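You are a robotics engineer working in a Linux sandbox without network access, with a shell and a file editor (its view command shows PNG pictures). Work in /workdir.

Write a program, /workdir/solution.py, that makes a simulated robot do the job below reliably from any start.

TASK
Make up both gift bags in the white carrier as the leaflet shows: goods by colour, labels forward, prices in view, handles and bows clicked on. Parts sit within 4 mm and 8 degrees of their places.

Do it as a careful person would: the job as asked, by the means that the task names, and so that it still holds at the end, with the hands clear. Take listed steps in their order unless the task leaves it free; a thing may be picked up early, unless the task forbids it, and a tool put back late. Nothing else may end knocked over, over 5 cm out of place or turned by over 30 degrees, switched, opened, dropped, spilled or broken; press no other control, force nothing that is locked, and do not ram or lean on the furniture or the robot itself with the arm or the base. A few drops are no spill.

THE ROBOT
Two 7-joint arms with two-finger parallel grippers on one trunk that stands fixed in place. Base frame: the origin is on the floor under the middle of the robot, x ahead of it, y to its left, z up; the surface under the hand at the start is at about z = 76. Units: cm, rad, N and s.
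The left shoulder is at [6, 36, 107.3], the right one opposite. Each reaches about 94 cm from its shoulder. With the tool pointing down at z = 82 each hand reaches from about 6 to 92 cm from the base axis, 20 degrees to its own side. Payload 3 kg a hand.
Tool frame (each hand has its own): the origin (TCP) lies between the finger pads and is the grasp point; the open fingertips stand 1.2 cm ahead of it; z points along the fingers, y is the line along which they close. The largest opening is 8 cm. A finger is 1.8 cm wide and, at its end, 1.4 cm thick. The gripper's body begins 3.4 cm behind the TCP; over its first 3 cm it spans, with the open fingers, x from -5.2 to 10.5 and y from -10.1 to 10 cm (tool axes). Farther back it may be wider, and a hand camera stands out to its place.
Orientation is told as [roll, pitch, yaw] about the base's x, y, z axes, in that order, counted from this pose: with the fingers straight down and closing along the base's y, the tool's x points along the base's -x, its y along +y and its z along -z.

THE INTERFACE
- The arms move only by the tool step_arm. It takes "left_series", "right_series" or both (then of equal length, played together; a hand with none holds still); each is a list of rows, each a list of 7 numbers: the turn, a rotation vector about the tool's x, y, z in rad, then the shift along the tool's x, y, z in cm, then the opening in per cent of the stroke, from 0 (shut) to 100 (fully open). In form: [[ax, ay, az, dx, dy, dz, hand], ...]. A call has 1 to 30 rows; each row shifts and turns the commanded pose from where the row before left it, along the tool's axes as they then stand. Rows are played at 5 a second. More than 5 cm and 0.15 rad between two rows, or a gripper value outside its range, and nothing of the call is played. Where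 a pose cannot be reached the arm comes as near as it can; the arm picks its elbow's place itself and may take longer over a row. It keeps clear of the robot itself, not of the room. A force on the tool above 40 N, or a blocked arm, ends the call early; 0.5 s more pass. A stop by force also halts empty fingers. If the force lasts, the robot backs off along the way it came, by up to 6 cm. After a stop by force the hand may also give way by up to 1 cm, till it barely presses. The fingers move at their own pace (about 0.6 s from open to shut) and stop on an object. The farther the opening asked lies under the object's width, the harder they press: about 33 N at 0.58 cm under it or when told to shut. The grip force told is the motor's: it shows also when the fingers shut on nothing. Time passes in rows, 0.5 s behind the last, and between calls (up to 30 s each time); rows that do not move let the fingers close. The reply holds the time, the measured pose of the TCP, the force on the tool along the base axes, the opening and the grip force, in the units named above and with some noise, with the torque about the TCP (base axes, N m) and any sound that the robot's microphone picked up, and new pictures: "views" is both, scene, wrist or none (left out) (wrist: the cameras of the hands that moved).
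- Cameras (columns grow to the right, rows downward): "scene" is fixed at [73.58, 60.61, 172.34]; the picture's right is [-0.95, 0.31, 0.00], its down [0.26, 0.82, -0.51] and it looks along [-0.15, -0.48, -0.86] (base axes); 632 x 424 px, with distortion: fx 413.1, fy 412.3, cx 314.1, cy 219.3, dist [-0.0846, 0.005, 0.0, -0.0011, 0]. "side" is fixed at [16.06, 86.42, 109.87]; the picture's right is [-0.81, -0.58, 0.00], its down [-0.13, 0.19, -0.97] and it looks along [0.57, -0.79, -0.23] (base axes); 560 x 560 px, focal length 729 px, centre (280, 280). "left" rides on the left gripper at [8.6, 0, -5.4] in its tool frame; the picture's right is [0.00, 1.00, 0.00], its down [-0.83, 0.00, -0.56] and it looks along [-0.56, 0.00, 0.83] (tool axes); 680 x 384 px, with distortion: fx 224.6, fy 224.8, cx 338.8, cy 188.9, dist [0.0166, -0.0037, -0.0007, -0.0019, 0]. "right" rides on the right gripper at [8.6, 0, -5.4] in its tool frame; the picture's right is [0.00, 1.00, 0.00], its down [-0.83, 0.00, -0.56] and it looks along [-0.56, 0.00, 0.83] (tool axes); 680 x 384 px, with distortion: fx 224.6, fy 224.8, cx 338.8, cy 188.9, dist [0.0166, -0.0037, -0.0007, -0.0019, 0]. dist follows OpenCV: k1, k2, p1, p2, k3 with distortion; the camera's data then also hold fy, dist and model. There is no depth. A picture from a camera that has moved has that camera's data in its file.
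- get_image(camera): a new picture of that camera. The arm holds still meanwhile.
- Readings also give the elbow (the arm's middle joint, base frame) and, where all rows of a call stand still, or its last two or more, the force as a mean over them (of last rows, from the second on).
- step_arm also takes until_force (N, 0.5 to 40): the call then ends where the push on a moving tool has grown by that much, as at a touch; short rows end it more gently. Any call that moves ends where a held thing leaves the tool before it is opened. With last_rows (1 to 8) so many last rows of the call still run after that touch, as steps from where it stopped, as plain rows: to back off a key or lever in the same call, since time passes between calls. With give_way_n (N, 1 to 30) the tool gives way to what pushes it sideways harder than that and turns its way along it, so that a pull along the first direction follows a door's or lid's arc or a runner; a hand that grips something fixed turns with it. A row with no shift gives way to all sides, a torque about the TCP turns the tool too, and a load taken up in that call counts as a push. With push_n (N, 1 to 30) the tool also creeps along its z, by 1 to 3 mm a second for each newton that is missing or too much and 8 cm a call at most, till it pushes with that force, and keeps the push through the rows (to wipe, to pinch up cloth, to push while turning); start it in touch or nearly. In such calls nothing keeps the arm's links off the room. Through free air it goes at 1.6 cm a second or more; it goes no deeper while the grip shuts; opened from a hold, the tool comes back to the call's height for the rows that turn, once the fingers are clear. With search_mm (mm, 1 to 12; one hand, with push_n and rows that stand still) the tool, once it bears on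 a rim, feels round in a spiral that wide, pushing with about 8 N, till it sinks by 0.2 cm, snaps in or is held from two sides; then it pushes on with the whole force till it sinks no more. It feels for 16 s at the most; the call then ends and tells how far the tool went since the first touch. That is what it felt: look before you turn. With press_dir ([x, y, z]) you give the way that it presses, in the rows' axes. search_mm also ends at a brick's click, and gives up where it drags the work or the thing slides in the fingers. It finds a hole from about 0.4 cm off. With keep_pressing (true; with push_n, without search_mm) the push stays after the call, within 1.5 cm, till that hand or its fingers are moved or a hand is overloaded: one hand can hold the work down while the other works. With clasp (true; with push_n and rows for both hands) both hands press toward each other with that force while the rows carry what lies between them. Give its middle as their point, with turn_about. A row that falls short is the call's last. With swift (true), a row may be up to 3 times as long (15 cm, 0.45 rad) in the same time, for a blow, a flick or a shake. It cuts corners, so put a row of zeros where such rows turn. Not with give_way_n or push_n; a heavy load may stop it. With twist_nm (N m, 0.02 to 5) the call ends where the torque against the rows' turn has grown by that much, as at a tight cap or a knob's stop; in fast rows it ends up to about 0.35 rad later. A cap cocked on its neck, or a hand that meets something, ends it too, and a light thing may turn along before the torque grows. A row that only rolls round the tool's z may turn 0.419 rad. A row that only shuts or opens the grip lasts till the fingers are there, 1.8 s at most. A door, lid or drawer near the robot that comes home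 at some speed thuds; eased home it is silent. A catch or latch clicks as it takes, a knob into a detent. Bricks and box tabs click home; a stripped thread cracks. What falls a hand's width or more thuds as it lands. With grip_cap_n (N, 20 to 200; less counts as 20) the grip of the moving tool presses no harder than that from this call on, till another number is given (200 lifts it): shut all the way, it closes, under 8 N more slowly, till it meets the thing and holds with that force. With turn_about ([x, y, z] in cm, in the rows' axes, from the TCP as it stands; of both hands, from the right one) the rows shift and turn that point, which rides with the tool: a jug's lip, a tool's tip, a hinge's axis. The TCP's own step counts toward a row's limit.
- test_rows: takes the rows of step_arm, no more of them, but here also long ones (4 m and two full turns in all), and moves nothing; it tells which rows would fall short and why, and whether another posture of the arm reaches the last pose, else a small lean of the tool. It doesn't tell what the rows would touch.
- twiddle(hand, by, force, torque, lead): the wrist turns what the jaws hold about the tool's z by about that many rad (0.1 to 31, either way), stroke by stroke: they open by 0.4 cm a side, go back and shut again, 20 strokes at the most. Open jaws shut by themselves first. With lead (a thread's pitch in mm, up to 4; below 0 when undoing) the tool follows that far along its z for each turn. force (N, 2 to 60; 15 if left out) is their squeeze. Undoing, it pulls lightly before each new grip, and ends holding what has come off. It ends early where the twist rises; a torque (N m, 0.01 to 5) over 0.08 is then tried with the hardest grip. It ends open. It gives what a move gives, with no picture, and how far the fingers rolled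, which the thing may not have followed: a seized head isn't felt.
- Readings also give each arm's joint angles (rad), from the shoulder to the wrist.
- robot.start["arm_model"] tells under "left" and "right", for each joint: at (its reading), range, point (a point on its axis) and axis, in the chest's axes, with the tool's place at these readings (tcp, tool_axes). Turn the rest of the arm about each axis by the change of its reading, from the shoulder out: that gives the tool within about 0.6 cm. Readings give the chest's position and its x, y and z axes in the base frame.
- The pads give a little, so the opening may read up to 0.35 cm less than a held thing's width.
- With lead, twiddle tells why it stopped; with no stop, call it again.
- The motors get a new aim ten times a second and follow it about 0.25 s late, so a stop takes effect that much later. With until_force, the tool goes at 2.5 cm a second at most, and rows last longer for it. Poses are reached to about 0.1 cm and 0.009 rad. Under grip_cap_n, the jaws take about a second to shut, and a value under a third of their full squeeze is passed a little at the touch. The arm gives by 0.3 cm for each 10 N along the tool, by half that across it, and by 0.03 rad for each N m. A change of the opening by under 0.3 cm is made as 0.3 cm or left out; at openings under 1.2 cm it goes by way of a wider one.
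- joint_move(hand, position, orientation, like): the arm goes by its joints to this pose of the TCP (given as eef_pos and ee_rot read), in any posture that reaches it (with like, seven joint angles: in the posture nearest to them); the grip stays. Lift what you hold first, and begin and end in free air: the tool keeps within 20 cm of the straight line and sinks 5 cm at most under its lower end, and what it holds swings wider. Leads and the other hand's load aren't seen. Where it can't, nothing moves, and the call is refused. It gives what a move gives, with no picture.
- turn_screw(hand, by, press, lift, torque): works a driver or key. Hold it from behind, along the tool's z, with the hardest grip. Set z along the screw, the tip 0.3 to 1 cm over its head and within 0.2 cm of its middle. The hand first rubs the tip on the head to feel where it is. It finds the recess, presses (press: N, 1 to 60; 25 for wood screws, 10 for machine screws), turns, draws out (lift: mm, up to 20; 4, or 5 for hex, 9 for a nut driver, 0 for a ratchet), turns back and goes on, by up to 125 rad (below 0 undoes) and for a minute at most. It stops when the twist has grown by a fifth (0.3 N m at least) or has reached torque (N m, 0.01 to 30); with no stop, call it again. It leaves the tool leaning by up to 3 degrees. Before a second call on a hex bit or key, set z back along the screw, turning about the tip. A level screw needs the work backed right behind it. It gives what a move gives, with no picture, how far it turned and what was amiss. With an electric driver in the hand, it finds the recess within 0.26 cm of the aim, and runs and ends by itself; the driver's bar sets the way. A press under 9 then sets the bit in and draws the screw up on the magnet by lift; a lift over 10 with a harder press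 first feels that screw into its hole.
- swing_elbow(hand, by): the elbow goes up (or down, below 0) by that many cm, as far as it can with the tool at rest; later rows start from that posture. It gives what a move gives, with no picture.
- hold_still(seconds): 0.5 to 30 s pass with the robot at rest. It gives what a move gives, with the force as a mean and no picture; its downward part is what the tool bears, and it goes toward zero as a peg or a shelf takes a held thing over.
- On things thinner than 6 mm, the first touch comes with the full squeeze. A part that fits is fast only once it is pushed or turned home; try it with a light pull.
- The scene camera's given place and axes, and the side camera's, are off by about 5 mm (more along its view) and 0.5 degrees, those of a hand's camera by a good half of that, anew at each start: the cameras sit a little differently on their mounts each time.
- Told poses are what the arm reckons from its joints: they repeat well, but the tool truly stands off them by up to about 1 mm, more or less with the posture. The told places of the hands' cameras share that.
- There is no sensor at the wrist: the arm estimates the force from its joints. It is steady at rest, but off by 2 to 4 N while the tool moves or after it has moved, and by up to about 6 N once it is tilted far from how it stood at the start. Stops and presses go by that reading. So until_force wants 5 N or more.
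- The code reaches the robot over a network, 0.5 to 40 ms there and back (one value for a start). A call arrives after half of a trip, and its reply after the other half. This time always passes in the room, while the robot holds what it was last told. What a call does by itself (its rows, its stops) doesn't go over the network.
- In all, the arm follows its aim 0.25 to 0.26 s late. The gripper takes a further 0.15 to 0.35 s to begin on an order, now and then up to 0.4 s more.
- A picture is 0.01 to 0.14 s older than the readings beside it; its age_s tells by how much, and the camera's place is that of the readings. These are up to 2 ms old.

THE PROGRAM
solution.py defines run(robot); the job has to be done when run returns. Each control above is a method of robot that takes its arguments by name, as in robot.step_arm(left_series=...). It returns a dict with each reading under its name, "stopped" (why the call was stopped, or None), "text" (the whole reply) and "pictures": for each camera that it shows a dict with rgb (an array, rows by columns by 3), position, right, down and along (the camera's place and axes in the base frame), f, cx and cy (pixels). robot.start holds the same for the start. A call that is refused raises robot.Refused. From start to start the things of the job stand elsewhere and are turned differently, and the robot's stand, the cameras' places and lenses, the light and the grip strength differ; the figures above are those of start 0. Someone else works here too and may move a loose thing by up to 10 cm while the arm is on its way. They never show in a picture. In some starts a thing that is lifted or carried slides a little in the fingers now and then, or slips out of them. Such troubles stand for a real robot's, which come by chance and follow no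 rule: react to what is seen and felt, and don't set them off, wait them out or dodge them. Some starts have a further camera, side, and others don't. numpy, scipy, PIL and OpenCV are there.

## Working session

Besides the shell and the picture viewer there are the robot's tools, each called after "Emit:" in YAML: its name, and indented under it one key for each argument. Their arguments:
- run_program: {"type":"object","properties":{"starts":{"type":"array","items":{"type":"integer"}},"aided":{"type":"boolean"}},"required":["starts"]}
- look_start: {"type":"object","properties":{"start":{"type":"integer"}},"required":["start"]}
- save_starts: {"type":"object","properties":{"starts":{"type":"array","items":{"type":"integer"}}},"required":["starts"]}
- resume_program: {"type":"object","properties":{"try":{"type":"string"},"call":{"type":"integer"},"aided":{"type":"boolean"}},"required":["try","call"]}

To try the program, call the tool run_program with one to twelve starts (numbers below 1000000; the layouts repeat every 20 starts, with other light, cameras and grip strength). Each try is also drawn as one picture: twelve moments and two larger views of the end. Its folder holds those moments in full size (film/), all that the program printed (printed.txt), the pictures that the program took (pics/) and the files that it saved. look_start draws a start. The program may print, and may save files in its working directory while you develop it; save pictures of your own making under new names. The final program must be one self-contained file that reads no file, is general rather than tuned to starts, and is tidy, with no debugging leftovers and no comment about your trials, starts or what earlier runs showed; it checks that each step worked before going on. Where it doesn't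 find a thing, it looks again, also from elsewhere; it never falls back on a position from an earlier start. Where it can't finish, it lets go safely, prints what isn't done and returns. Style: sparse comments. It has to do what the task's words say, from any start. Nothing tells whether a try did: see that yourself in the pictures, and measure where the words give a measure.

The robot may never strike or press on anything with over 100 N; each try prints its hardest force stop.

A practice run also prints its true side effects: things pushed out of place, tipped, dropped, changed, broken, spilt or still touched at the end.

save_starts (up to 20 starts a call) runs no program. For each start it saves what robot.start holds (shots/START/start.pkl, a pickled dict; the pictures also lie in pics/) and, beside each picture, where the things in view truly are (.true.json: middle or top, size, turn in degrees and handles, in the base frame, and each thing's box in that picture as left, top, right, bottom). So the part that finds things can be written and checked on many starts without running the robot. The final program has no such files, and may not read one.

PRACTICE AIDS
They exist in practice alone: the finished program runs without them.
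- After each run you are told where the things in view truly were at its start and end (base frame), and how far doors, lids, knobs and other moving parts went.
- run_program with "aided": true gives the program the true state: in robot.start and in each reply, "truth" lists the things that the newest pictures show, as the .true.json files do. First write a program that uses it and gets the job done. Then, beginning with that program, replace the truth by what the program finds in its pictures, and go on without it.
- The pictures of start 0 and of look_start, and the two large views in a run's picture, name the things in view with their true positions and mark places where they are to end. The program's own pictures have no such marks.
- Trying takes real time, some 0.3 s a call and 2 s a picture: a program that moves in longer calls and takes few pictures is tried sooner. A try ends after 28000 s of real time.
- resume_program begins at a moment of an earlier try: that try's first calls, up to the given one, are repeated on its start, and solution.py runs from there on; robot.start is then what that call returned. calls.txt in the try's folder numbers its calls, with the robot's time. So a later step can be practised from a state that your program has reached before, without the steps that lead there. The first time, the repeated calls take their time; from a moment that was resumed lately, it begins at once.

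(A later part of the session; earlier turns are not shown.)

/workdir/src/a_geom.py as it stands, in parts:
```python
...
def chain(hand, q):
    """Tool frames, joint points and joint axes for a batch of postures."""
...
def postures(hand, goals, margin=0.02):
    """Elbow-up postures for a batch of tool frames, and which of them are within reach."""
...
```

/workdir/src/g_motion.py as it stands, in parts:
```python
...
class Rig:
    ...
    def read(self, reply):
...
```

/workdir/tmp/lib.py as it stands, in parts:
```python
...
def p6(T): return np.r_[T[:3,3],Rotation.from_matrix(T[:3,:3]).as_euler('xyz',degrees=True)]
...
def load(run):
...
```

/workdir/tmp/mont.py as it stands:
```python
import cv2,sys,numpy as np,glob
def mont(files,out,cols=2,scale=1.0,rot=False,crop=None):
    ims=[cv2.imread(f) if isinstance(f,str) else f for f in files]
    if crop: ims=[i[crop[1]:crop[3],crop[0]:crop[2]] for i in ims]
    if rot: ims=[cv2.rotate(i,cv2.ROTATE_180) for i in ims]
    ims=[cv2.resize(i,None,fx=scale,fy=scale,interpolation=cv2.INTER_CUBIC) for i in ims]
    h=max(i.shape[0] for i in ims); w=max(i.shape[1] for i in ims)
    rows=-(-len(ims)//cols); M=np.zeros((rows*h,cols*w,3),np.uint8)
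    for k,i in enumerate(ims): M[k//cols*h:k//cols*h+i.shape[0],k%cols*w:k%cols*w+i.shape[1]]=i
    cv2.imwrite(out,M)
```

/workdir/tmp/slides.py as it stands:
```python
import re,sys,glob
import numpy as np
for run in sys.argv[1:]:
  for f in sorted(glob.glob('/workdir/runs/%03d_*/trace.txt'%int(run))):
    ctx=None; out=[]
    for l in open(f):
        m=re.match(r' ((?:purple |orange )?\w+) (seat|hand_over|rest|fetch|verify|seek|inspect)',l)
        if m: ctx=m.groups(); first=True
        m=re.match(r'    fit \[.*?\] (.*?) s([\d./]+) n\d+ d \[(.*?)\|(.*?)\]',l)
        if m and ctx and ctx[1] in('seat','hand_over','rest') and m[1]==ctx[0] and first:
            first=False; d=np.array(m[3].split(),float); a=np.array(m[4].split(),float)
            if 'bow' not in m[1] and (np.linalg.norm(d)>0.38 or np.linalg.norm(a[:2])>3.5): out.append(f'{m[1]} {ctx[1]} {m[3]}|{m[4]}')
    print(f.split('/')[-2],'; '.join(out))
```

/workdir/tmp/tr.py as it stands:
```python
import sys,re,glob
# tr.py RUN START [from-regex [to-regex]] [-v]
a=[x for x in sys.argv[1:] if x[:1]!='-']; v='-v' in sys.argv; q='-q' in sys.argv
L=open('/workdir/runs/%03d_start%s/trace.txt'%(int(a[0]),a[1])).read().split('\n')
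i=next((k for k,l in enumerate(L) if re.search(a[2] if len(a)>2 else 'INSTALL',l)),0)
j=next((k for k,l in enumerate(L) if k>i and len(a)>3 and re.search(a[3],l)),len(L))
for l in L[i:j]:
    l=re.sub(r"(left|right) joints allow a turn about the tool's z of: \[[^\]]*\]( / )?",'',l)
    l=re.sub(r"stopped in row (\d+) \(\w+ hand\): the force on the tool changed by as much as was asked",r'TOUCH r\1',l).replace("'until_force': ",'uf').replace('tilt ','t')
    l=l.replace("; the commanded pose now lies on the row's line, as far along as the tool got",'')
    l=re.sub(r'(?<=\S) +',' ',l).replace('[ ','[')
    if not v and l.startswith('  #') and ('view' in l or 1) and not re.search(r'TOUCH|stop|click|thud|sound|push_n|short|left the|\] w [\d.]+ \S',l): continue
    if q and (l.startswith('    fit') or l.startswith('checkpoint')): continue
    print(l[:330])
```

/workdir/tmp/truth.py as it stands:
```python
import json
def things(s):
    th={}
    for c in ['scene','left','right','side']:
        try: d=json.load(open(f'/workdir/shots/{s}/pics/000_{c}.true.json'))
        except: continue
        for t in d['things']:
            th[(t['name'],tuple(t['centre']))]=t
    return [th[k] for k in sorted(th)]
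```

```bash
cd /workdir && export OMP_NUM_THREADS=1 OPENBLAS_NUM_THREADS=1 && python tmp/tr.py 20 100 'FLAG INSTALL' 'ORANGE POUF' -v | cut -c1-200; cat tmp/lib.py | head -70; sed -n 60,143p src/a_geom.py
```

```text
FLAG INSTALL
checkpoint 86
 flag fetch left seat c1.4 w4.2 [0.00 0.00 7.40|180.0 7.5 -90.0]
  #87 181.2 r 17 [40.1 -44.05 112. ] F [-1.7 1.1 0. ] w 7.99 
  #88 183.5 l 9 [75.23 22.03 90.2 ] F [-0.2 -1.3 2.4] w 6.0 
  #89 view 28 l
    fit [28] flag s0.97 n134 d [0.05 0.02 -0.03|0.1 0.1 -0.2] err [-0.08 -0.04 0.11] yaw 1.2 t2.4/3 
  #90 184.7 l 3 [75.3 21.98 88.68] F [-0.3 0.4 2.2] w 6.0 
  #91 186.6 l 7 {uf7} [75.52 21.91 85.83] F [-0.1 -0.9 3.9] w 6.0 
  #92 188.5 l 7 {uf6} [75.74 21.97 84.24] F [0.5 0.7 2.8] w 6.0 
  #93 190.3 l 2 [75.75 21.97 84.26] F [0.7 0.3 2.4] w 4.2 
  #94 191.8 l 5 [75.75 21.98 87.3 ] F [-0.4 -0.2 0.5] w 4.2 
 flag seat
  #95 196.5 l 19 [68.68 -14.1 95.11] F [1.4 1. 0.7] w 4.2 
  #96 view 29 l
  #97 201.0 r 19 [75.76 -29.36 100.72] F [-0.8 -0.6 -0.4] w 7.99 
  #98 view 30 r
  #99 209.4 r 30 [39.84 -44.46 110.65] F [-0.9 0.5 1.4] w 7.99 
  #100 216.0 r 30 [50.85 -36.55 98.86] F [-1.9 2.2 1.8] w 7.99 
  #101 220.7 r 21 [54.22 -11.85 88.4 ] F [-4.1 0.7 0.4] w 7.99 
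  #102 view 31 r
    fit [29, 30, 31] flag s0.95/0.95/0.95 n323 d [0.05 0.14 -0.04|-1.1 -0.1 -0.7] err [0.01 -0.07 0. ] yaw 0.3 t1.5/1 
    fit [29, 30, 31] orange tote s0.53/0.53/0.53 n1075 d [0.09 0.06 0.03|0.1 0.0 0.0] err [-0.01 -0.07 -0.03] yaw 0.2 t0.1/0 
  #103 222.0 l 2 [68.56 -14.18 95.08] F [0.6 1.6 2.8] w 4.2 
  #104 222.9 l 2 {uf6} [68.56 -14.2 95.08] F [0.6 1.4 3.1] w 4.2 
  #105 224.8 l 7 {uf6} [68.58 -14.1 92.59] F [1.2 0.3 2.1] w 4.2 
  #106 226.3 l 5 {uf6} [68.61 -14.22 91.58] F [-0.4 0.9 2.1] w 4.2 
  #107 228.3 l 7 {uf6} [68.58 -14.22 90.57] F [1.4 -1. 2.2] w 4.2 
  #108 229.6 l 4 {uf6} [68.5 -14.12 89.64] F [0.2 0.5 4.2] w 4.2 
  #109 231.6 l 10 {uf6} [68.57 -14.15 88.93] F [0.1 -0.2 4.4] w 4.2 TOUCH r7
   height 0.07
  #110 232.7 l 2 [68.57 -14.15 88.92] F [0. -0.1 4. ] w 6.0 
  #111 234.4 l 6 [67.64 -14.21 94.87] F [1.1 1.7 1.8] w 6.0 
 flag verify
  #112 view 32 l
  #113 view 33 r
    fit [32, 33] flag s0.92/0.93/0.92 n245 d [0.00 0.10 0.08|-1.4 -0.0 -0.1] err [0.04 -0.1 0.11] yaw 0.1 t1.5/2 
    fit [32, 33] orange tote s0.61/0.60/0.61 n687 d [-0.02 -0.04 0.06|-0.1 0.1 -0.6] err [-0.05 -0.04 0.03] yaw -0.4 t0.1/0 
 = flag [0.07 0.06 0.09|-1.5 -0.2 0.5] True real 639s
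import pickle,sys,time,glob,os
sys.path.insert(0,'/workdir/tmp')
from mont import mont
for _f in sorted(glob.glob('/workdir/src/[a-m]_*.py')): exec(compile(open(_f).read(),_f,'exec'))
np.set_printoptions(precision=2,suppress=True,linewidth=170)
def bright(a,g=0.7): return np.clip((a/255.)**g*255,0,255).astype(np.uint8)
def oldviews(S):
    out=[]
    for s in S:
        L=Lens(); sc=[(fingers(round(s['w'],1)),s['T'])]
        if 'poses' in s:
            o='left' if s['hand']=='right' else 'right'; sc+=[(fingers(round(s['widths'][o],1)),s['poses'][o]),(PALM,s['poses'][o])]
        v=View(s['pic'],L,sc); L.fix=inv(v.told)@s['C']; L.white=np.float32({'left':(195,162,140),'right':(190,176,160)}[s['hand']]); v.tag=s['tag']; out.append(v)
    return out
def overlay(v,items,z=2,others=(),crop=True,size=None,text=''):
    im=cv2.resize(bright(v.raw[...,::-1]),None,fx=z,fy=z,interpolation=cv2.INTER_CUBIC); U=[]
    for k,(sh,T) in enumerate(items):
        P=outline(sh,T,v.pose[:3,3])[0]
        if len(P): P=P[v.shows(P,[b for j,b in enumerate(items) if j!=k]+list(others))]
        for u in (v.project(P)+.5)*z-.5: cv2.circle(im,(int(round(u[0]*8)),int(round(u[1]*8))),6,[(0,255,0),(255,255,0),(0,0,255)][min(k,1)],-1,cv2.LINE_AA,3)
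        if k==0: U=v.project(apply(T,sh.corners))*z
    if crop:
        lo,hi=np.clip(U.min(0),0,v.size*z),np.clip(U.max(0),0,v.size*z); c=(lo+hi)/2; r=int(max((hi-lo).max()/2*1.15,40))
        im=cv2.getRectSubPix(im,(2*r,2*r),(float(c[0]),float(c[1])))
        im=cv2.resize(im,(size or 480,)*2,interpolation=cv2.INTER_AREA if 2*r>(size or 480) else cv2.INTER_CUBIC)
    if v.pose[2,1]>-0.05: im=cv2.rotate(im,cv2.ROTATE_180)
    if text: cv2.putText(im,text,(5,16),0,0.5,(0,0,0),3); cv2.putText(im,text,(5,16),0,0.5,(0,255,255),1)
    return im
def rect(v,T,plane,lim,ppc=40,grid=1,label=''):
    ax,val=plane; u=np.arange(lim[0],lim[1],1/ppc); w=np.arange(lim[3],lim[2],-1/ppc); U,V=np.meshgrid(u,w)
    P=np.stack({'z':[U,V,0*U+val],'y':[U,0*U+val,V],'x':[0*U+val,U,V]}[ax],-1)
    px=v.project(apply(T,P)).astype(np.float32)
    o=bright(cv2.remap(v.raw,px[...,0],px[...,1],cv2.INTER_CUBIC))[...,::-1].copy()
    for a in np.arange(np.ceil(lim[0]),lim[1],grid):
        for b in np.arange(np.ceil(lim[2]),lim[3],grid):
            cv2.drawMarker(o,(int(round((a-lim[0])*ppc)),int(round((lim[3]-b)*ppc))),(0,255,0) if a and b else (255,255,0),cv2.MARKER_CROSS,5,1)
        cv2.putText(o,'%g'%a,(int((a-lim[0])*ppc)-5,12),0,0.4,(255,0,0),1)
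    for b in np.arange(np.ceil(lim[2]),lim[3],grid): cv2.putText(o,'%g'%b,(0,int((lim[3]-b)*ppc)+4),0,0.4,(255,0,0),1)
    cv2.putText(o,label+' %s=%g'%plane,(25,30),0,0.55,(0,0,0),2)
    return o
def p6(T): return np.r_[T[:3,3],Rotation.from_matrix(T[:3,:3]).as_euler('xyz',degrees=True)]
from truth import things as _things
NAMES={'gift tote':'tote','rose pouf':'pouf','shower gel':'gel','body mist':'mist','tote handle':'handle','clip bow':'bow','price flag':'flag','bag carrier':'carrier','bag leaflet':'leaflet'}
def from_truth(ts):
    out=[]
    for t in ts:
        k=[v for n,v in NAMES.items() if n in t['name']]
        if not k: continue
        k=k[0]; c={'purple':'purple','violet':'purple','orange':'orange','citrus':'orange'}.get(t['name'].split()[0])
        if k=='leaflet': continue
        T=upright(*t['centre'],t['yaw'])@turn(EX,t['tilt'] if k!='flag' else -t['tilt'])@shift(0,0,-t['size'][2]/2)
        out.append(Thing(k,c,T))
    return out
OFFS={0:(0,0),1:(0,0),2:(5,5),3:(5,5),4:(0,0),5:(-5,-5),6:(0,10),7:(5,0),8:(5,5),9:(0,0),10:(5,0),11:(0,5),12:(5,5),13:(0,5),14:(5,-10),15:(-5,5),16:(5,-10),17:(0,-5),18:(0,-10),19:(-5,10)}
def load(run):
    run=glob.glob('/workdir/runs/%03d_*'%run)[0] if isinstance(run,int) else run
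    V=[]; lenses={}
    for k,s in enumerate(pickle.load(open(run+'/log.pkl','rb'))):
        h=s['hand']; o='left' if h=='right' else 'right'
        if h not in lenses: lenses[h]=Lens(); lenses[h].fix,lenses[h].white=s['lens']
        sc=[(fingers(round(s['widths'][h],1)),s['poses'][h]),(fingers(round(s['widths'][o],1)),s['poses'][o]),(PALM,s['poses'][o])]
        v=View(dict(s['pic'],rgb=cv2.imdecode(s['png'],1)),lenses[h],sc); v.tag,v.id,v.hand,v.log=s['tag'],k,h,s; del s['png']
        v.things=[Thing(*t) for t in s['things'] if t[0] in SHAPES]; V.append(v)
    return V
def upr(v,txt=True):
    a=bright(v.raw[...,::-1]).copy()
    if v.pose[2,1]>-0.05: a=cv2.rotate(a,cv2.ROTATE_180)
    if txt: cv2.putText(a,f"{v.id} {v.hand[0]} {v.tag}",(10,20),0,0.7,(0,255,0),2)
    return a
def get(v,name): return [t for t in v.things if t.name==name][0]
    return Rotation.from_matrix(R[..., :3, :3]).as_rotvec()


def apart(A, B):
    """Distance (cm) and angle (degrees) between two frames."""
    return np.linalg.norm(A[:3, 3] - B[:3, 3]), np.degrees(np.linalg.norm(rotvec(inv(A) @ B)))


def unit(v):
    v = np.asarray(v, float)
    return v / np.maximum(np.linalg.norm(v, axis=-1, keepdims=True), 1e-9)


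def heading(v):
    return np.degrees(np.arctan2(v[1], v[0]))


def upright(x, y, z, yaw):
    return shift(x, y, z) @ turn(EZ, yaw)


DOWN = turn(EY, 180)


# ---------------------------------------------------------------- arm kinematics

SHOULDER = {"left": np.array([6.0, 36.0, 107.3]), "right": np.array([6.0, -36.0, 107.3])}
JOINT_SIGN = {"left": np.array([-1.0, 1, -1, 1, -1, 1, -1]), "right": np.ones(7)}
JOINT_LOW = np.array([-2.862, -1.728, -2.862, 0.47, -2.862, -0.576, -3.648])
JOINT_HIGH = np.array([2.862, 1.728, 2.862, 3.037, 2.862, 3.124, 2.077])
LINKS = np.array([[0, 0, 0], [0, 0, 0], [8.25, 0, 31.6], [-8.25, 0, 38.4], [0, 0, 0], [-8.8, 0, 20.7], [0, 0, 0]])
LEVER = 30.0


def chain(hand, q):
    """Tool frames, joint points and joint axes for a batch of postures."""
    n = len(q)
    R, p = np.tile(np.eye(3), (n, 1, 1)), np.tile(SHOULDER[hand], (n, 1))
    points, axes = np.empty((n, 7, 3)), np.empty((n, 7, 3))
    a = q * JOINT_SIGN[hand]
    cos, sin = np.cos(a)[..., None], np.sin(a)[..., None]
    for j in range(7):
        k, u, v = (1, 2, 0) if j % 2 else (2, 0, 1)
        points[:, j], axes[:, j] = p, R[:, :, k] * JOINT_SIGN[hand][j]
        R[:, :, u], R[:, :, v] = (cos[:, j] * R[:, :, u] + sin[:, j] * R[:, :, v],
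                                  cos[:, j] * R[:, :, v] - sin[:, j] * R[:, :, u])
        p = p + R @ LINKS[j]
    T = np.tile(np.eye(4), (n, 1, 1))
    T[:, :3, :3], T[:, :3, 3] = R, p
    return T, points, axes


def solve_arm(hand, goals, q, rounds, margin=0.02):
    """Damped least squares from postures q; returns the postures and which goals they meet."""
    q = np.array(q, float)
    low, high = JOINT_LOW + margin, JOINT_HIGH - margin
    for i in range(rounds + 1):
        T, points, axes = chain(hand, q)
        error = np.hstack([(goals[:, :3, 3] - T[:, :3, 3]) / LEVER,
                           rotvec(goals[:, :3, :3] @ T[:, :3, :3].transpose(0, 2, 1))])
        size = np.linalg.norm(error, axis=1)
        if i == rounds or (i > 1 and size.max() < 1e-3):
            break
        J = np.concatenate([np.cross(axes, T[:, None, :3, 3] - points) / LEVER, axes], 2).transpose(0, 2, 1)
        wish = (np.clip(low + 0.4 - q, 0, None) - np.clip(q - high + 0.4, 0, None)) * 0.3
        wish[:, 2] -= 0.05 * q[:, 2]
        wish *= i < rounds - 3
        back = J.transpose(0, 2, 1) @ np.linalg.inv(J @ J.transpose(0, 2, 1) + 2e-3 * np.eye(6))
        step = wish + (back @ (error - (J @ wish[..., None])[..., 0])[..., None])[..., 0]
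        q = np.clip(q + step / np.maximum(1, np.abs(step).max(1, keepdims=True) / 0.4), low, high)
    return q, size < 4e-3


def postures(hand, goals, margin=0.02):
    """Elbow-up postures for a batch of tool frames, and which of them are within reach."""
    goals = np.asarray(goals)
    side = JOINT_SIGN[hand][0]
    offset = goals[:, :3, 3] - 20.7 * goals[:, :3, 2] - SHOULDER[hand]
    q = np.tile([0.0, 0.35, 0.0, 1.7, 0.0, 1.1, 0.0], (len(goals), 1))
    q[:, 0] = np.arctan2(offset[:, 1], offset[:, 0]) * side
    change = Rotation.from_matrix(chain(hand, q)[0][:, :3, :3].transpose(0, 2, 1) @ goals[:, :3, :3]).as_quat()
    roll = 2 * np.arctan2(change[:, 2], change[:, 3]) * side
    q[:, 6] = np.clip((roll + 0.785 + np.pi) % (2 * np.pi) - np.pi - 0.785, JOINT_LOW[6], JOINT_HIGH[6])
    return solve_arm(hand, goals, q, 40, margin)
```

```bash
cd /workdir && ls runs/020_start100/film | head -20; sed -n 112,118p runs/020_start100/calls.txt | cut -c1-200; python - <<'E'
exec(open('tmp/lib.py').read())
V=load('/workdir/runs/020_start100')
v=V[33]; q=v.log['joints']['right']; print(q, p6(v.log['poses']['right']))
T,P,A=chain('right',q[None]); print(P[0])
print(postures('right',[v.log['poses']['right']]))
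E
sed -n 70,140p tmp/lib.py
```

```text
00_0s.png
01_53s.png
02_123s.png
03_197s.png
04_309s.png
05_494s.png
06_693s.png
07_960s.png
08_1196s.png
09_1470s.png
10_1718s.png
11_2076s.png
112 234.4 s get_image
113 234.4 s get_image
114 238.6 s step_arm
115 240.2 s step_arm
116 247.4 s step_arm
117 248.6 s step_arm
118 254.2 s joint_move
[-1.44 -0.65  2.19  2.47 -2.29  0.92  0.15] [ 54.21 -11.86  88.4  176.68 -84.28   3.41]
[[  6.   -36.   107.3 ]
 [  6.   -36.   107.3 ]
 [  6.   -36.   107.3 ]
 [  9.77 -12.44 129.6 ]
 [ 34.47 -10.5   99.12]
 [ 34.47 -10.5   99.12]
 [ 54.2  -11.82  88.41]]
(array([[ 0.96,  0.37, -0.27,  2.52, -2.4 ,  1.21, -0.11]]), array([ True]))
def get(v,name): return [t for t in v.things if t.name==name][0]
def truths(V):
    seen={}
    for v in V:
        for t in v.log['truth'] or []: seen[t['name'],tuple(t['centre'])]=t
    return list(seen.values())
def rig_at(V,k):
    """a Rig (no robot) as it stood at view k"""
    s=V[k].log; rig=Rig.__new__(Rig); rig.robot=None; rig.overview=V[:16]; rig.things=V[k].things
    rig.left,rig.right=rig.arms=[Arm(h) for h in HANDS]; rig.left.other,rig.right.other=rig.right,rig.left
    for a in rig.arms:
        a.aim=a.pose=s['poses'][a.name]; a.joints=s['joints'][a.name]; a.width=a.opening=s['widths'][a.name]; a.lens=[v for v in V if v.hand==a.name][0].lens
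    survey_table(rig)
    return rig
def hold(rig,arm,part): arm.load,part.holder=part,arm; part.put(part.pose)
def sheet(ims,cols,f='/workdir/tmp/o.png'):
    h=max(i.shape[0] for i in ims); w=max(i.shape[1] for i in ims); rows=-(-len(ims)//cols); S=np.zeros((rows*h,cols*w,3),np.uint8)
    for k,i in enumerate(ims): S[k//cols*h:k//cols*h+i.shape[0],k%cols*w:k%cols*w+i.shape[1]]=i
    cv2.imwrite(f,S)
```

View /workdir/runs/020_start100/film.png

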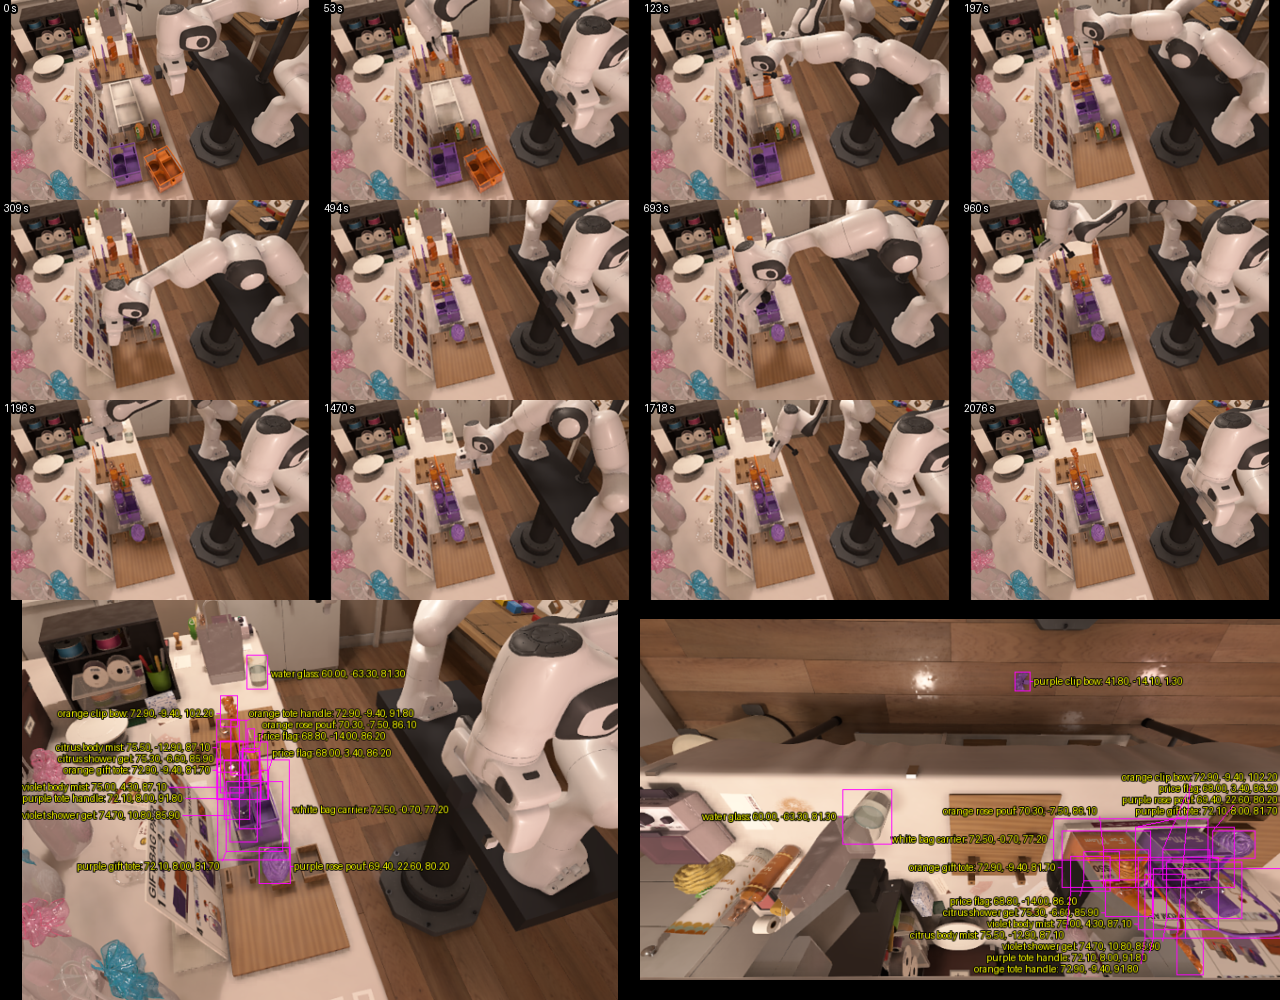

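```bash
cd /workdir && python tmp/tr.py 20 106 'PURPLE BOW INSTALL' | cut -c1-190 | grep -v "fit \[.*\] \(orange\|purple\) \(tote\|gel\|mist\|pouf\)" | head -120
```

```text
PURPLE BOW INSTALL
checkpoint 799
 purple bow inspect
    find purple bow True s0.51 [65.45 -7.55 77.05|83.5 -4.0 -79.1] err [0.03 -0.18 -0.05] yaw 1.9 t83.5/82
   plan took 10s
 purple bow fetch left rest c16.9 w5.7 [2.40 0.79 4.76|-114.8 13.5 150.2]
    fit [258] purple bow s0.60 n86 d [-0.02 0.02 -0.02|0.0 -0.1 0.0] err [0.05 -0.16 -0.04] yaw 1.8 t83.6/82 
  #818 1870.5 l 2 [61.42 -10.78 78.79] F [-4.2 -0.3 1.4] w 0.0 stopped in row 2 (left hand): the held thing left the tool; the commanded pose is now the measured one
   !! fetch Astray the purple bow could not be taken
 purple bow seek
    fit [259, 260, 261, 262, 263] purple bow s0.24/0.53/0.62 n414 d [-1.50 -0.01 -1.74|1.2 -28.2 -9.9] err [-0.03 -0.16 -0.15] yaw 1.6 t82.8/80 
    fit [265, 269, 266, 271, 268, 264, 263, 279] leaflet s0.99/0.99 n771 d [0.00 0.03 -0.03|-0.1 0.0 0.0] 
    fit [261, 269, 268, 270, 267, 277, 260, 266] carrier s0.73/0.73 n3913 d [0.00 0.03 -0.02|0.1 -0.1 -0.1] err [0.02 0.03 0.11] yaw -0.1 t0.7/0 
    fit [262, 261, 260, 263, 259, 276, 278, 277] purple bow s0.63/0.62 n719 d [-0.00 -0.01 -0.01|0.3 0.0 -0.7] err [-0.02 -0.16 -0.16] yaw 1.6 t83.1/80 
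    fit [262, 263, 259, 260, 277, 275, 261, 276] orange bow s0.56/0.56 n521 d [0.09 0.19 -0.07|-0.3 1.1 3.1] err [0.04 -0.22 -0.1 ] yaw -0.4 t1.3/0 
 purple bow inspect
    find purple bow True s0.59 [66.77 -7.52 76.74|82.8 1.4 -110.3] err [0.01 -0.13 -0.12] yaw -0.3 t82.8/80
 purple bow fetch right rest c13.3 w6.3 [0.90 0.77 4.21|96.6 -23.1 -16.3]
    fit [285] purple bow s0.55 n94 d [0.06 0.03 0.06|-0.1 0.5 -0.0] err [-0.06 -0.17 -0.08] yaw 0.2 t82.7/80 
  #883 2020.1 r 7 {uf6} [62.49 -7.24 78.85] F [0.9 -1. 1. ] w 7.98 TOUCH r5
   !! fetch Astray the purple bow could not be taken
 purple bow seek
    fit [286, 287, 288, 289, 290] purple bow s0.64/0.64 n336 d [-0.05 -0.03 -0.08|-0.9 1.1 0.6] err [0.03 -0.15 -0.12] yaw 1.4 t81.8/80 
 purple bow inspect
    find purple bow True s0.59 [66.77 -7.47 76.70|82.6 2.2 -109.0] err [-0.02 -0.16 -0.15] yaw 1.0 t82.7/80
 purple bow fetch right rest c14.5 w4.7 [3.49 0.91 4.42|105.0 -12.0 0.0]
    fit [296] purple bow s0.57 n93 d [-0.04 -0.01 0.02|-0.0 -0.1 -0.0] err [-0.03 -0.11 -0.16] yaw 0.9 t82.6/80 
  #913 2110.7 r 2 [61.62 -9.36 78.08] F [1.8 0.3 -0.3] w 0.0 stopped in row 2 (right hand): the held thing left the tool; the commanded pose is now the measured one
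   !! fetch Astray the purple bow could not be taken
 purple bow seek
    fit [297, 298, 299, 300, 301] purple bow s0.38/0.41 n234 d [-0.67 -0.40 -0.36|3.6 0.2 -7.9] err [-0.2 -0.75 -0.57] yaw 38.0 t86.2/80 
 purple bow inspect
    find purple bow True s0.56 [66.04 -8.00 76.70|82.7 0.8 -147.0] err [-0.06 -0.09 -0.15] yaw 1.0 t82.7/80
 purple bow fetch right rest c14.7 w4.4 [3.71 0.77 3.95|90.0 0.0 -15.0]
    fit [307] purple bow s0.58 n92 d [-0.03 0.03 0.03|-0.2 -0.1 -0.0] err [-0.05 -0.05 -0.12] yaw 0.8 t82.6/80 
  #946 2202.5 r 2 [60.64 -6.81 78.02] F [0.2 -0.4 -0.6] w 0.0 stops so far: 1, the hardest at 40 N / stopped in row 1 (right hand): the force on the tool passed its limit at 40 N (the readin
  #947 2203.8 r 2 [60.79 -6.79 78.06] F [0.9 0.1 0.1] w 5.94 stops so far: 1, the hardest at 40 N
  #948 2205.6 r 6 [59.91 -8.19 83.73] F [1.5 1. -1.1] w 5.94 stops so far: 1, the hardest at 40 N
   !! fetch Astray the purple bow could not be taken
 purple bow seek
  #949 2209.9 r 15 [39.88 -43.72 112.02] F [1. 0.2 -0.1] w 5.94 stops so far: 1, the hardest at 40 N
  #950 2214.4 r 15 [60.61 -11.06 95.64] F [3.7 0.5 -0.6] w 8.01 stops so far: 1, the hardest at 40 N
  #952 2219.2 r 20 [66.14 -4.97 97.14] F [0.2 0.5 0.2] w 8.01 stops so far: 1, the hardest at 40 N
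  #954 2225.1 r 25 [50.95 8.38 85.3 ] F [1.1 -0.5 0.9] w 8.01 stops so far: 1, the hardest at 40 N
  #956 2232.1 r 30 [68.95 -18.12 98.66] F [2.1 0.7 -1.2] w 8.01 stops so far: 1, the hardest at 40 N
  #957 2233.7 r 5 [67.81 -18.48 90.13] F [2.1 0.4 0.4] w 8.01 stops so far: 1, the hardest at 40 N
  #959 2238.0 r 16 [52.1 -11.9 90.05] F [1.2 0.5 -0.4] w 8.01 stops so far: 1, the hardest at 40 N
    fit [308, 309, 310, 311, 312] purple bow s0.37/0.40 n183 d [-0.95 -0.18 -0.01|1.3 -3.5 -8.5] err [-0.34 -0.01 -0.28] yaw 45.3 t83.3/80 
 purple bow inspect
  #961 2240.6 r 8 [62.57 -8.15 88.88] F [-0.3 0. -0.2] w 8.01 stops so far: 1, the hardest at 40 N
  #963 2246.6 r 26 [65.36 -4.67 95.1 ] F [3.1 1.5 -0.3] w 8.01 stops so far: 1, the hardest at 40 N
  #965 2253.5 r 30 [69.64 -12.38 92.48] F [1. -0.2 0.3] w 8.01 stops so far: 1, the hardest at 40 N
  #966 2254.2 r 1 [69.63 -12.38 92.5 ] F [1. -0.2 0.4] w 8.01 stops so far: 1, the hardest at 40 N
  #968 2260.3 r 26 [53.06 -7.35 86.54] F [1.2 0.5 -0.3] w 8.01 stops so far: 1, the hardest at 40 N
  #970 2265.8 r 23 [65.39 -4.67 95.1 ] F [1.4 1.7 -0.5] w 8.01 stops so far: 1, the hardest at 40 N
    find purple bow False s0.42 err [-0.34 -0.01 -0.28] yaw 45.3 t83.3/80
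    fit [313, 314, 315, 316, 317] purple bow s0.32/0.34 n193 d [-0.41 -0.08 -0.14|-2.0 -2.3 1.0] err [0.09 0.07 -0.31] yaw 43.1 t81.1/80 
 = purple bow [25.00 -6.86 -22.50|80.3 7.5 -63.6] False real 3266s
PURPLE BOW INSTALL
checkpoint 971
 purple bow seek
  #972 2284.4 r 15 [39.85 -43.8 112.06] F [1.4 1.4 0.1] w 8.01 stops so far: 1, the hardest at 40 N
  #973 2286.5 r joint_move {'hand': 'right'} [40.01 -44.04 111.96] F [0.7 0.9 1.5] w 8.01 stops so far: 1, the hardest at 40 N
  #974 2290.3 r 15 [60.5 -9.44 95.64] F [1. 0.1 0.1] w 8.01 stops so far: 1, the hardest at 40 N
  #976 2294.0 r 14 [70.99 -14.08 93.18] F [0.8 2.4 -0.2] w 8.01 stops so far: 1, the hardest at 40 N
  #978 2299.5 r 30 [35.93 13.23 104.16] F [0.7 0.9 0.5] w 8.01 right hand out of reach, approached as far as the arm can: row 23 (row 23: the arm would meet the other arm; short by 1.3 cm an
  #979 2301.7 r 8 [48.91 11.95 91.85] F [0.4 1. 1.6] w 8.01 stops so far: 1, the hardest at 40 N
  #981 2303.8 r 30 [37.42 12.11 105.25] F [1.5 0.6 0.6] w 8.01 right hand out of reach, approached as far as the arm can: row 6 (row 6: the arm would meet the other arm; short by 0.8 cm and 
  #982 2309.7 r 27 [65.41 -4.42 99.61] F [2. 0.6 0.8] w 8.01 stops so far: 1, the hardest at 40 N
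  #984 2316.5 r 30 [55.58 -14.26 89.93] F [2.5 -0.8 0.3] w 8.01 stops so far: 1, the hardest at 40 N
  #985 2317.2 r 1 [55.59 -14.26 89.95] F [2.5 -0.7 0.3] w 8.01 stops so far: 1, the hardest at 40 N
    fit [318, 319, 320, 321, 322] purple bow s0.36/0.41 n173 d [0.18 0.15 0.00|2.1 -2.5 4.2] err [-0.09 -0.04 -0.18] yaw 41.2 t83.0/80 
 purple bow inspect
  #987 2319.4 r 6 [62.94 -8.17 88.91] F [0.9 0.1 0.3] w 8.01 stops so far: 1, the hardest at 40 N
  #989 2325.7 r 27 [65.75 -4.68 95.18] F [1.3 0.9 2.5] w 8.01 stops so far: 1, the hardest at 40 N
  #991 2332.5 r 30 [69.98 -12.43 92.46] F [3.7 0.8 0.7] w 8.01 stops so far: 1, the hardest at 40 N
  #992 2333.2 r 1 [69.98 -12.43 92.47] F [3.7 0.8 0.7] w 8.01 stops so far: 1, the hardest at 40 N
  #994 2340.5 r 30 [53.15 -4.51 91.78] F [1.2 0. -0.5] w 8.01 stops so far: 1, the hardest at 40 N
  #995 2343.5 r 10 [51.58 -0.6 83.4 ] F [-0.4 0.3 1.4] w 8.01 stops so far: 1, the hardest at 40 N
  #997 2349.0 r 23 [60.51 -8.95 84.32] F [0.9 0. 0.6] w 8.01 stops so far: 1, the hardest at 40 N
    find purple bow True s0.56 [64.32 -7.89 76.67|82.8 0.5 164.8] err [-0.08 -0.03 -0.2 ] yaw 1.8 t82.8/80
 purple bow fetch right rest c14.3 w5.8 [1.80 0.77 1.57|65.9 56.8 -28.2]
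  #999 2360.1 r 5 [61.75 -7.74 83.21] F [1.3 0.8 -0.3] w 7.41 stops so far: 1, the hardest at 40 N
    fit [328] purple bow s0.59 n85 d [0.02 0.02 0.03|-0.1 -0.0 -0.0] err [-0.09 -0. -0.17] yaw 1.8 t82.7/80 
  #1001 2361.2 r 3 [61.87 -7.33 81.8 ] F [0.9 0.1 0.6] w 7.41 stops so far: 1, the hardest at 40 N
  #1002 2363.4 r 8 {uf7} [62.63 -6.39 79.02] F [1.5 -0.7 1.1] w 7.41 stops so far: 1, the hardest at 40 N
  #1003 2365.3 r 6 {uf6} [62.94 -5.96 77.74] F [1. 1.1 3. ] w 7.38 stops so far: 1, the hardest at 40 N
  #1004 2366.6 r 2 [62.89 -5.92 77.6 ] F [0.8 0.6 1.6] w 1.29 stops so far: 1, the hardest at 40 N / stopped in row 2 (right hand): the held thing left the tool; the commanded pose is now th
  #1005 2368.2 r 5 [62.9 -5.93 80.57] F [1.8 1.1 -1.7] w 1.05 stops so far: 1, the hardest at 40 N
  #1006 2369.3 r 3 [62.9 -5.93 80.56] F [1.8 1.1 -1.7] w 1.05 stops so far: 1, the hardest at 40 N
 purple bow rest
  #1007 2376.9 r 30 [66.25 -11.46 111.61] F [1.9 -0.7 0. ] w 1.05 stops so far: 1, the hardest at 40 N
  #1008 2381.0 r 18 [60.1 21.83 80.99] F [0.1 0.3 1.6] w 1.05 stops so far: 1, the hardest at 40 N
  #1009 2382.0 r 2 {uf6} [60.02 21.91 80.53] F [1.2 0.9 1.9] w 1.05 stops so far: 1, the hardest at 40 N
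  #1010 2383.5 r 5 {uf6} [60.03 21.82 79.03] F [0.5 1.6 1.5] w 1.05 stops so far: 1, the hardest at 40 N
  #1011 2386.4 r 12 {uf6} [60.08 21.87 77.61] F [0.4 0.6 0.9] w 1.05 stops so far: 1, the hardest at 40 N / TOUCH r12
  #1012 2388.1 r 2 [60.04 21.93 77.8 ] F [2.7 2.3 3.4] w 7.38 stops so far: 1, the hardest at 40 N
  #1013 2389.8 r 6 [57.93 22.6 83.1 ] F [1.4 0.5 -1. ] w 7.41 stops so far: 1, the hardest at 40 N
 purple bow inspect
  #1014 2395.8 r 27 [39.94 -44.19 111.56] F [1.8 2.4 -0.6] w 7.41 stops so far: 1, the hardest at 40 N
  #1015 2399.6 l 15 [61.48 20.05 83.44] F [-2.2 -0.6 1.6] w 7.95 stops so far: 1, the hardest at 40 N
  #1017 2406.4 l 30 [61.66 19.85 87.34] F [-3.8 -1.1 0.8] w 7.95 stops so far: 1, the hardest at 40 N
  #1019 2411.4 l 21 [65.61 31.96 87.02] F [-3.2 -1.2 1.3] w 7.95 stops so far: 1, the hardest at 40 N
  #1021 2417.8 l 28 [61.55 19.88 83.35] F [-4.2 -2. 0.3] w 7.95 stops so far: 1, the hardest at 40 N
  #1023 2424.6 l 30 [61.72 20.14 87.6 ] F [-2.3 -1. 1. ] w 7.95 stops so far: 1, the hardest at 40 N
  #1024 2426.3 l 6 [61.74 20.28 87.36] F [-2.3 -0.9 -0.5] w 7.95 stops so far: 1, the hardest at 40 N
    find purple bow True s0.58 [59.96 21.50 77.03|83.4 2.0 59.7] err [-0.13 0.26 0.13] yaw 1.7 t83.4/80
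 purple bow fetch right pass c5.8 w1.8 [0.00 0.98 -0.05|0.0 78.2 -90.0]
  #1026 2437.1 l 29 [39.94 43.99 111.91] F [-1.6 -0.9 1.1] w 7.95 stops so far: 1, the hardest at 40 N
  #1027 2443.5 r 29 [58.31 22.66 83.62] F [0.4 1.3 2.5] w 3.15 stops so far: 1, the hardest at 40 N
    fit [334] purple bow s0.53 n81 d [-0.09 -0.06 0.03|0.0 -0.2 0.0] err [-0.14 0.16 0.07] yaw 1.4 t83.4/80 
  #1029 2444.7 r 3 [58.65 22.37 82.17] F [1.1 0.2 1.4] w 3.15 stops so far: 1, the hardest at 40 N
  #1030 2446.6 r 7 {uf7} [59.45 21.81 79.42] F [0.6 0.8 1.2] w 3.15 stops so far: 1, the hardest at 40 N
  #1031 2448.6 r 7 {uf6} [59.8 21.61 77.93] F [0.4 2.1 2.4] w 3.15 stops so far: 1, the hardest at 40 N
  #1032 2449.9 r 2 [59.82 21.6 77.97] F [1.1 1.9 3.3] w 1.02 stops so far: 1, the hardest at 40 N
  #1033 2451.5 r 5 [59.84 21.55 80.9 ] F [0.6 1.4 0.1] w 1.02 stops so far: 1, the hardest at 40 N
  #1034 2452.6 r 3 [59.84 21.55 80.89] F [0.5 1.3 0.2] w 1.02 stops so far: 1, the hardest at 40 N
 purple bow hand_over right pass c3.3 w1.8 [0.05 1.02 -0.09|1.3 78.5 -89.0]
  #1035 2459.6 r 30 [61.73 -2.29 112.48] F [1. 0.1 -0.1] w 1.02 stops so far: 1, the hardest at 40 N
  #1036 2461.3 r 6 [61.07 -2.53 99.15] F [1.8 1.1 0.2] w 1.02 stops so far: 1, the hardest at 40 N
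```

```bash
cd /workdir && python tmp/slides.py 20; for s in 109 115; do echo == $s; grep -B12 "bow could not be taken" runs/020_start$s/trace.txt | cut -c1-170 | head -16; done; echo == 110;  grep -B12 "pouf could not be taken" runs/020_start110/trace.txt | cut -c1-170 | head -16
```

```text
020_start100 
020_start101 
020_start102 
020_start104 orange pouf seat -0.17 -0.02 -0.57|1.5 -0.0 -2.1
020_start106 
020_start109 
020_start110 orange handle hand_over -0.67 -0.18 -1.19|5.8 14.8 2.1
020_start111 orange pouf hand_over -0.13 -0.35 -0.06|-3.6 0.9 -0.6; orange pouf hand_over 0.26 0.00 -0.57|4.9 -7.8 7.0; orange pouf seat -0.03 0.02 0.43|-6.1 7.6 -8.5
020_start113 orange handle hand_over -0.40 0.10 -0.61|0.6 2.5 0.6
020_start114 
020_start115 orange pouf hand_over 0.40 0.14 0.05|-2.5 0.8 1.2; orange pouf seat 0.44 0.33 -0.03|-3.6 3.3 12.2; orange pouf seat 0.12 -0.07 0.08|-0.1 12.9 -0.3; orange pouf seat 0.14 -0.01 0.42|0.2 -0.1 0.5; orange pouf seat -0.14 0.03 -0.41|-0.5 0.2 -1.9
020_start118 orange pouf seat -0.01 0.07 -0.19|2.9 7.1 -7.3
== 109
  #531 1114.3 r 24  [ 57.21 -26.08  86.8 ] F [ 1.4 -2.   1.1] w 7.96 
  #532 view 157 r
    find purple bow True s0.48 [53.82 -27.57 76.77|72.6 6.6 122.3]  err [-0.02  0.02  0.01] yaw -0.7 tilt 72.8/71
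 purple bow fetch right rest c11.7 w7.0 [0.11 0.35 3.46|-105.0 12.0 -180.0]
  #533 1125.1 r 11  [ 55.82 -25.57  84.12] F [ 2.4 -3.   0.2] w 7.96 
  #534 view 158 r
    fit [158] purple bow s0.59 n89 d [0.05 0.00 -0.05|-0.0 -0.1 -0.1] err [-0.09  0.03 -0.01] yaw -0.8 tilt 72.7/71 
  #535 1126.3 r 3  [ 55.99 -25.52  82.57] F [ 1.1 -1.3  1.5] w 7.96 
  #536 1128.3 r 7 {'until_force': 7} [ 56.24 -25.59  79.57] F [ 2.4 -0.5  1.8] w 7.96 
  #537 1129.5 r 6 {'until_force': 6} [ 56.25 -25.56  79.45] F [ 1.7 -0.5  0.5] w 7.96 stopped in row 3 (right hand): the force on the tool changed by as much as was asked
  #538 1130.4 r 2  [ 56.25 -25.56  79.45] F [ 1.9 -0.8  0. ] w 7.96 
  #539 1132.0 r 5  [ 55.87 -25.47  84.04] F [ 1.9 -1.8 -2. ] w 7.96 
   !! fetch Astray the purple bow could not be taken
== 115
  #1641 view 504 r
  #1642 4010.4 r 23  [ 62.95 -25.75  83.96] F [ 2.6 -0.1  0. ] w 8.0 
  #1643 view 505 r
    find orange bow True s0.53 [62.42 -21.79 77.75|-81.4 1.7 -163.7]  err [-0.13 -0.02  0.07] yaw -1.7 tilt 81.4/82
 orange bow fetch right pass c8.6 w1.8 [0.00 -1.00 0.12|0.0 -88.2 -90.0]
  #1644 4021.9 r 23  [ 61.86 -20.83  84.62] F [ 1.4 -1.2 -0.9] w 3.2 
  #1645 view 506 r
    fit [506] orange bow s0.57 n79 d [0.02 0.00 -0.06|-0.0 0.1 -0.0] err [-0.17  0.03  0.06] yaw -1.8 tilt 81.5/82 
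  #1646 4023.1 r 3  [ 62.01 -20.97  83.14] F [ 1.3 -1.5 -0.6] w 3.2 
  #1647 4024.3 r 7 {'until_force': 7} [ 62.04 -21.11  82.76] F [-0.8 -1.6  0.8] w 3.2 stopped in row 3 (right hand): the force on the tool changed by as much as was asked
  #1648 4025.3 r 2  [ 62.04 -21.11  82.76] F [-0.9 -1.6  0.8] w 3.2 
  #1649 4026.4 r 3  [ 61.89 -20.73  84.68] F [ 1.1  0.2 -1.1] w 3.2 
   !! fetch Astray the orange bow could not be taken
== 110
PURPLE POUF INSTALL
checkpoint 263
 purple pouf fetch left seat c1.0 w3.8 [0.00 0.00 7.00|180.0 0.0 180.0]
  #264 531.0 r 17  [ 40.09 -44.11 111.93] F [0.7 2.2 1.9] w 8.0 
  #265 535.4 l 19  [65.51 23.48 89.8 ] F [1.7 0.4 0.8] w 5.38 
  #266 view 84 l
    fit [84] purple pouf s0.81 n38 d [0.02 -0.19 -0.03|0.1 -0.0 -0.1] err [-0.12 -0.08 -0.1 ] yaw 1.2 tilt 0.3/0 
  #267 536.6 l 3  [65.22 23.43 88.19] F [ 0.9 -1.2  1.4] w 5.38 
  #268 538.5 l 7 {'until_force': 7} [65.34 23.45 85.26] F [1.6 3.7 1. ] w 5.38 
  #269 540.1 l 7 {'until_force': 6} [65.32 23.52 84.44] F [2.3 1.1 0.2] w 5.38 stopped in row 5 (left hand): the force on the tool changed by as much as was asked; the co
  #270 541.0 l 2  [65.32 23.52 84.44] F [2.4 1.2 0.1] w 5.38 
  #271 542.7 l 6  [65.22 23.4  89.75] F [3.9 0.9 0.9] w 5.38 
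   !! fetch Astray the purple pouf could not be taken
```

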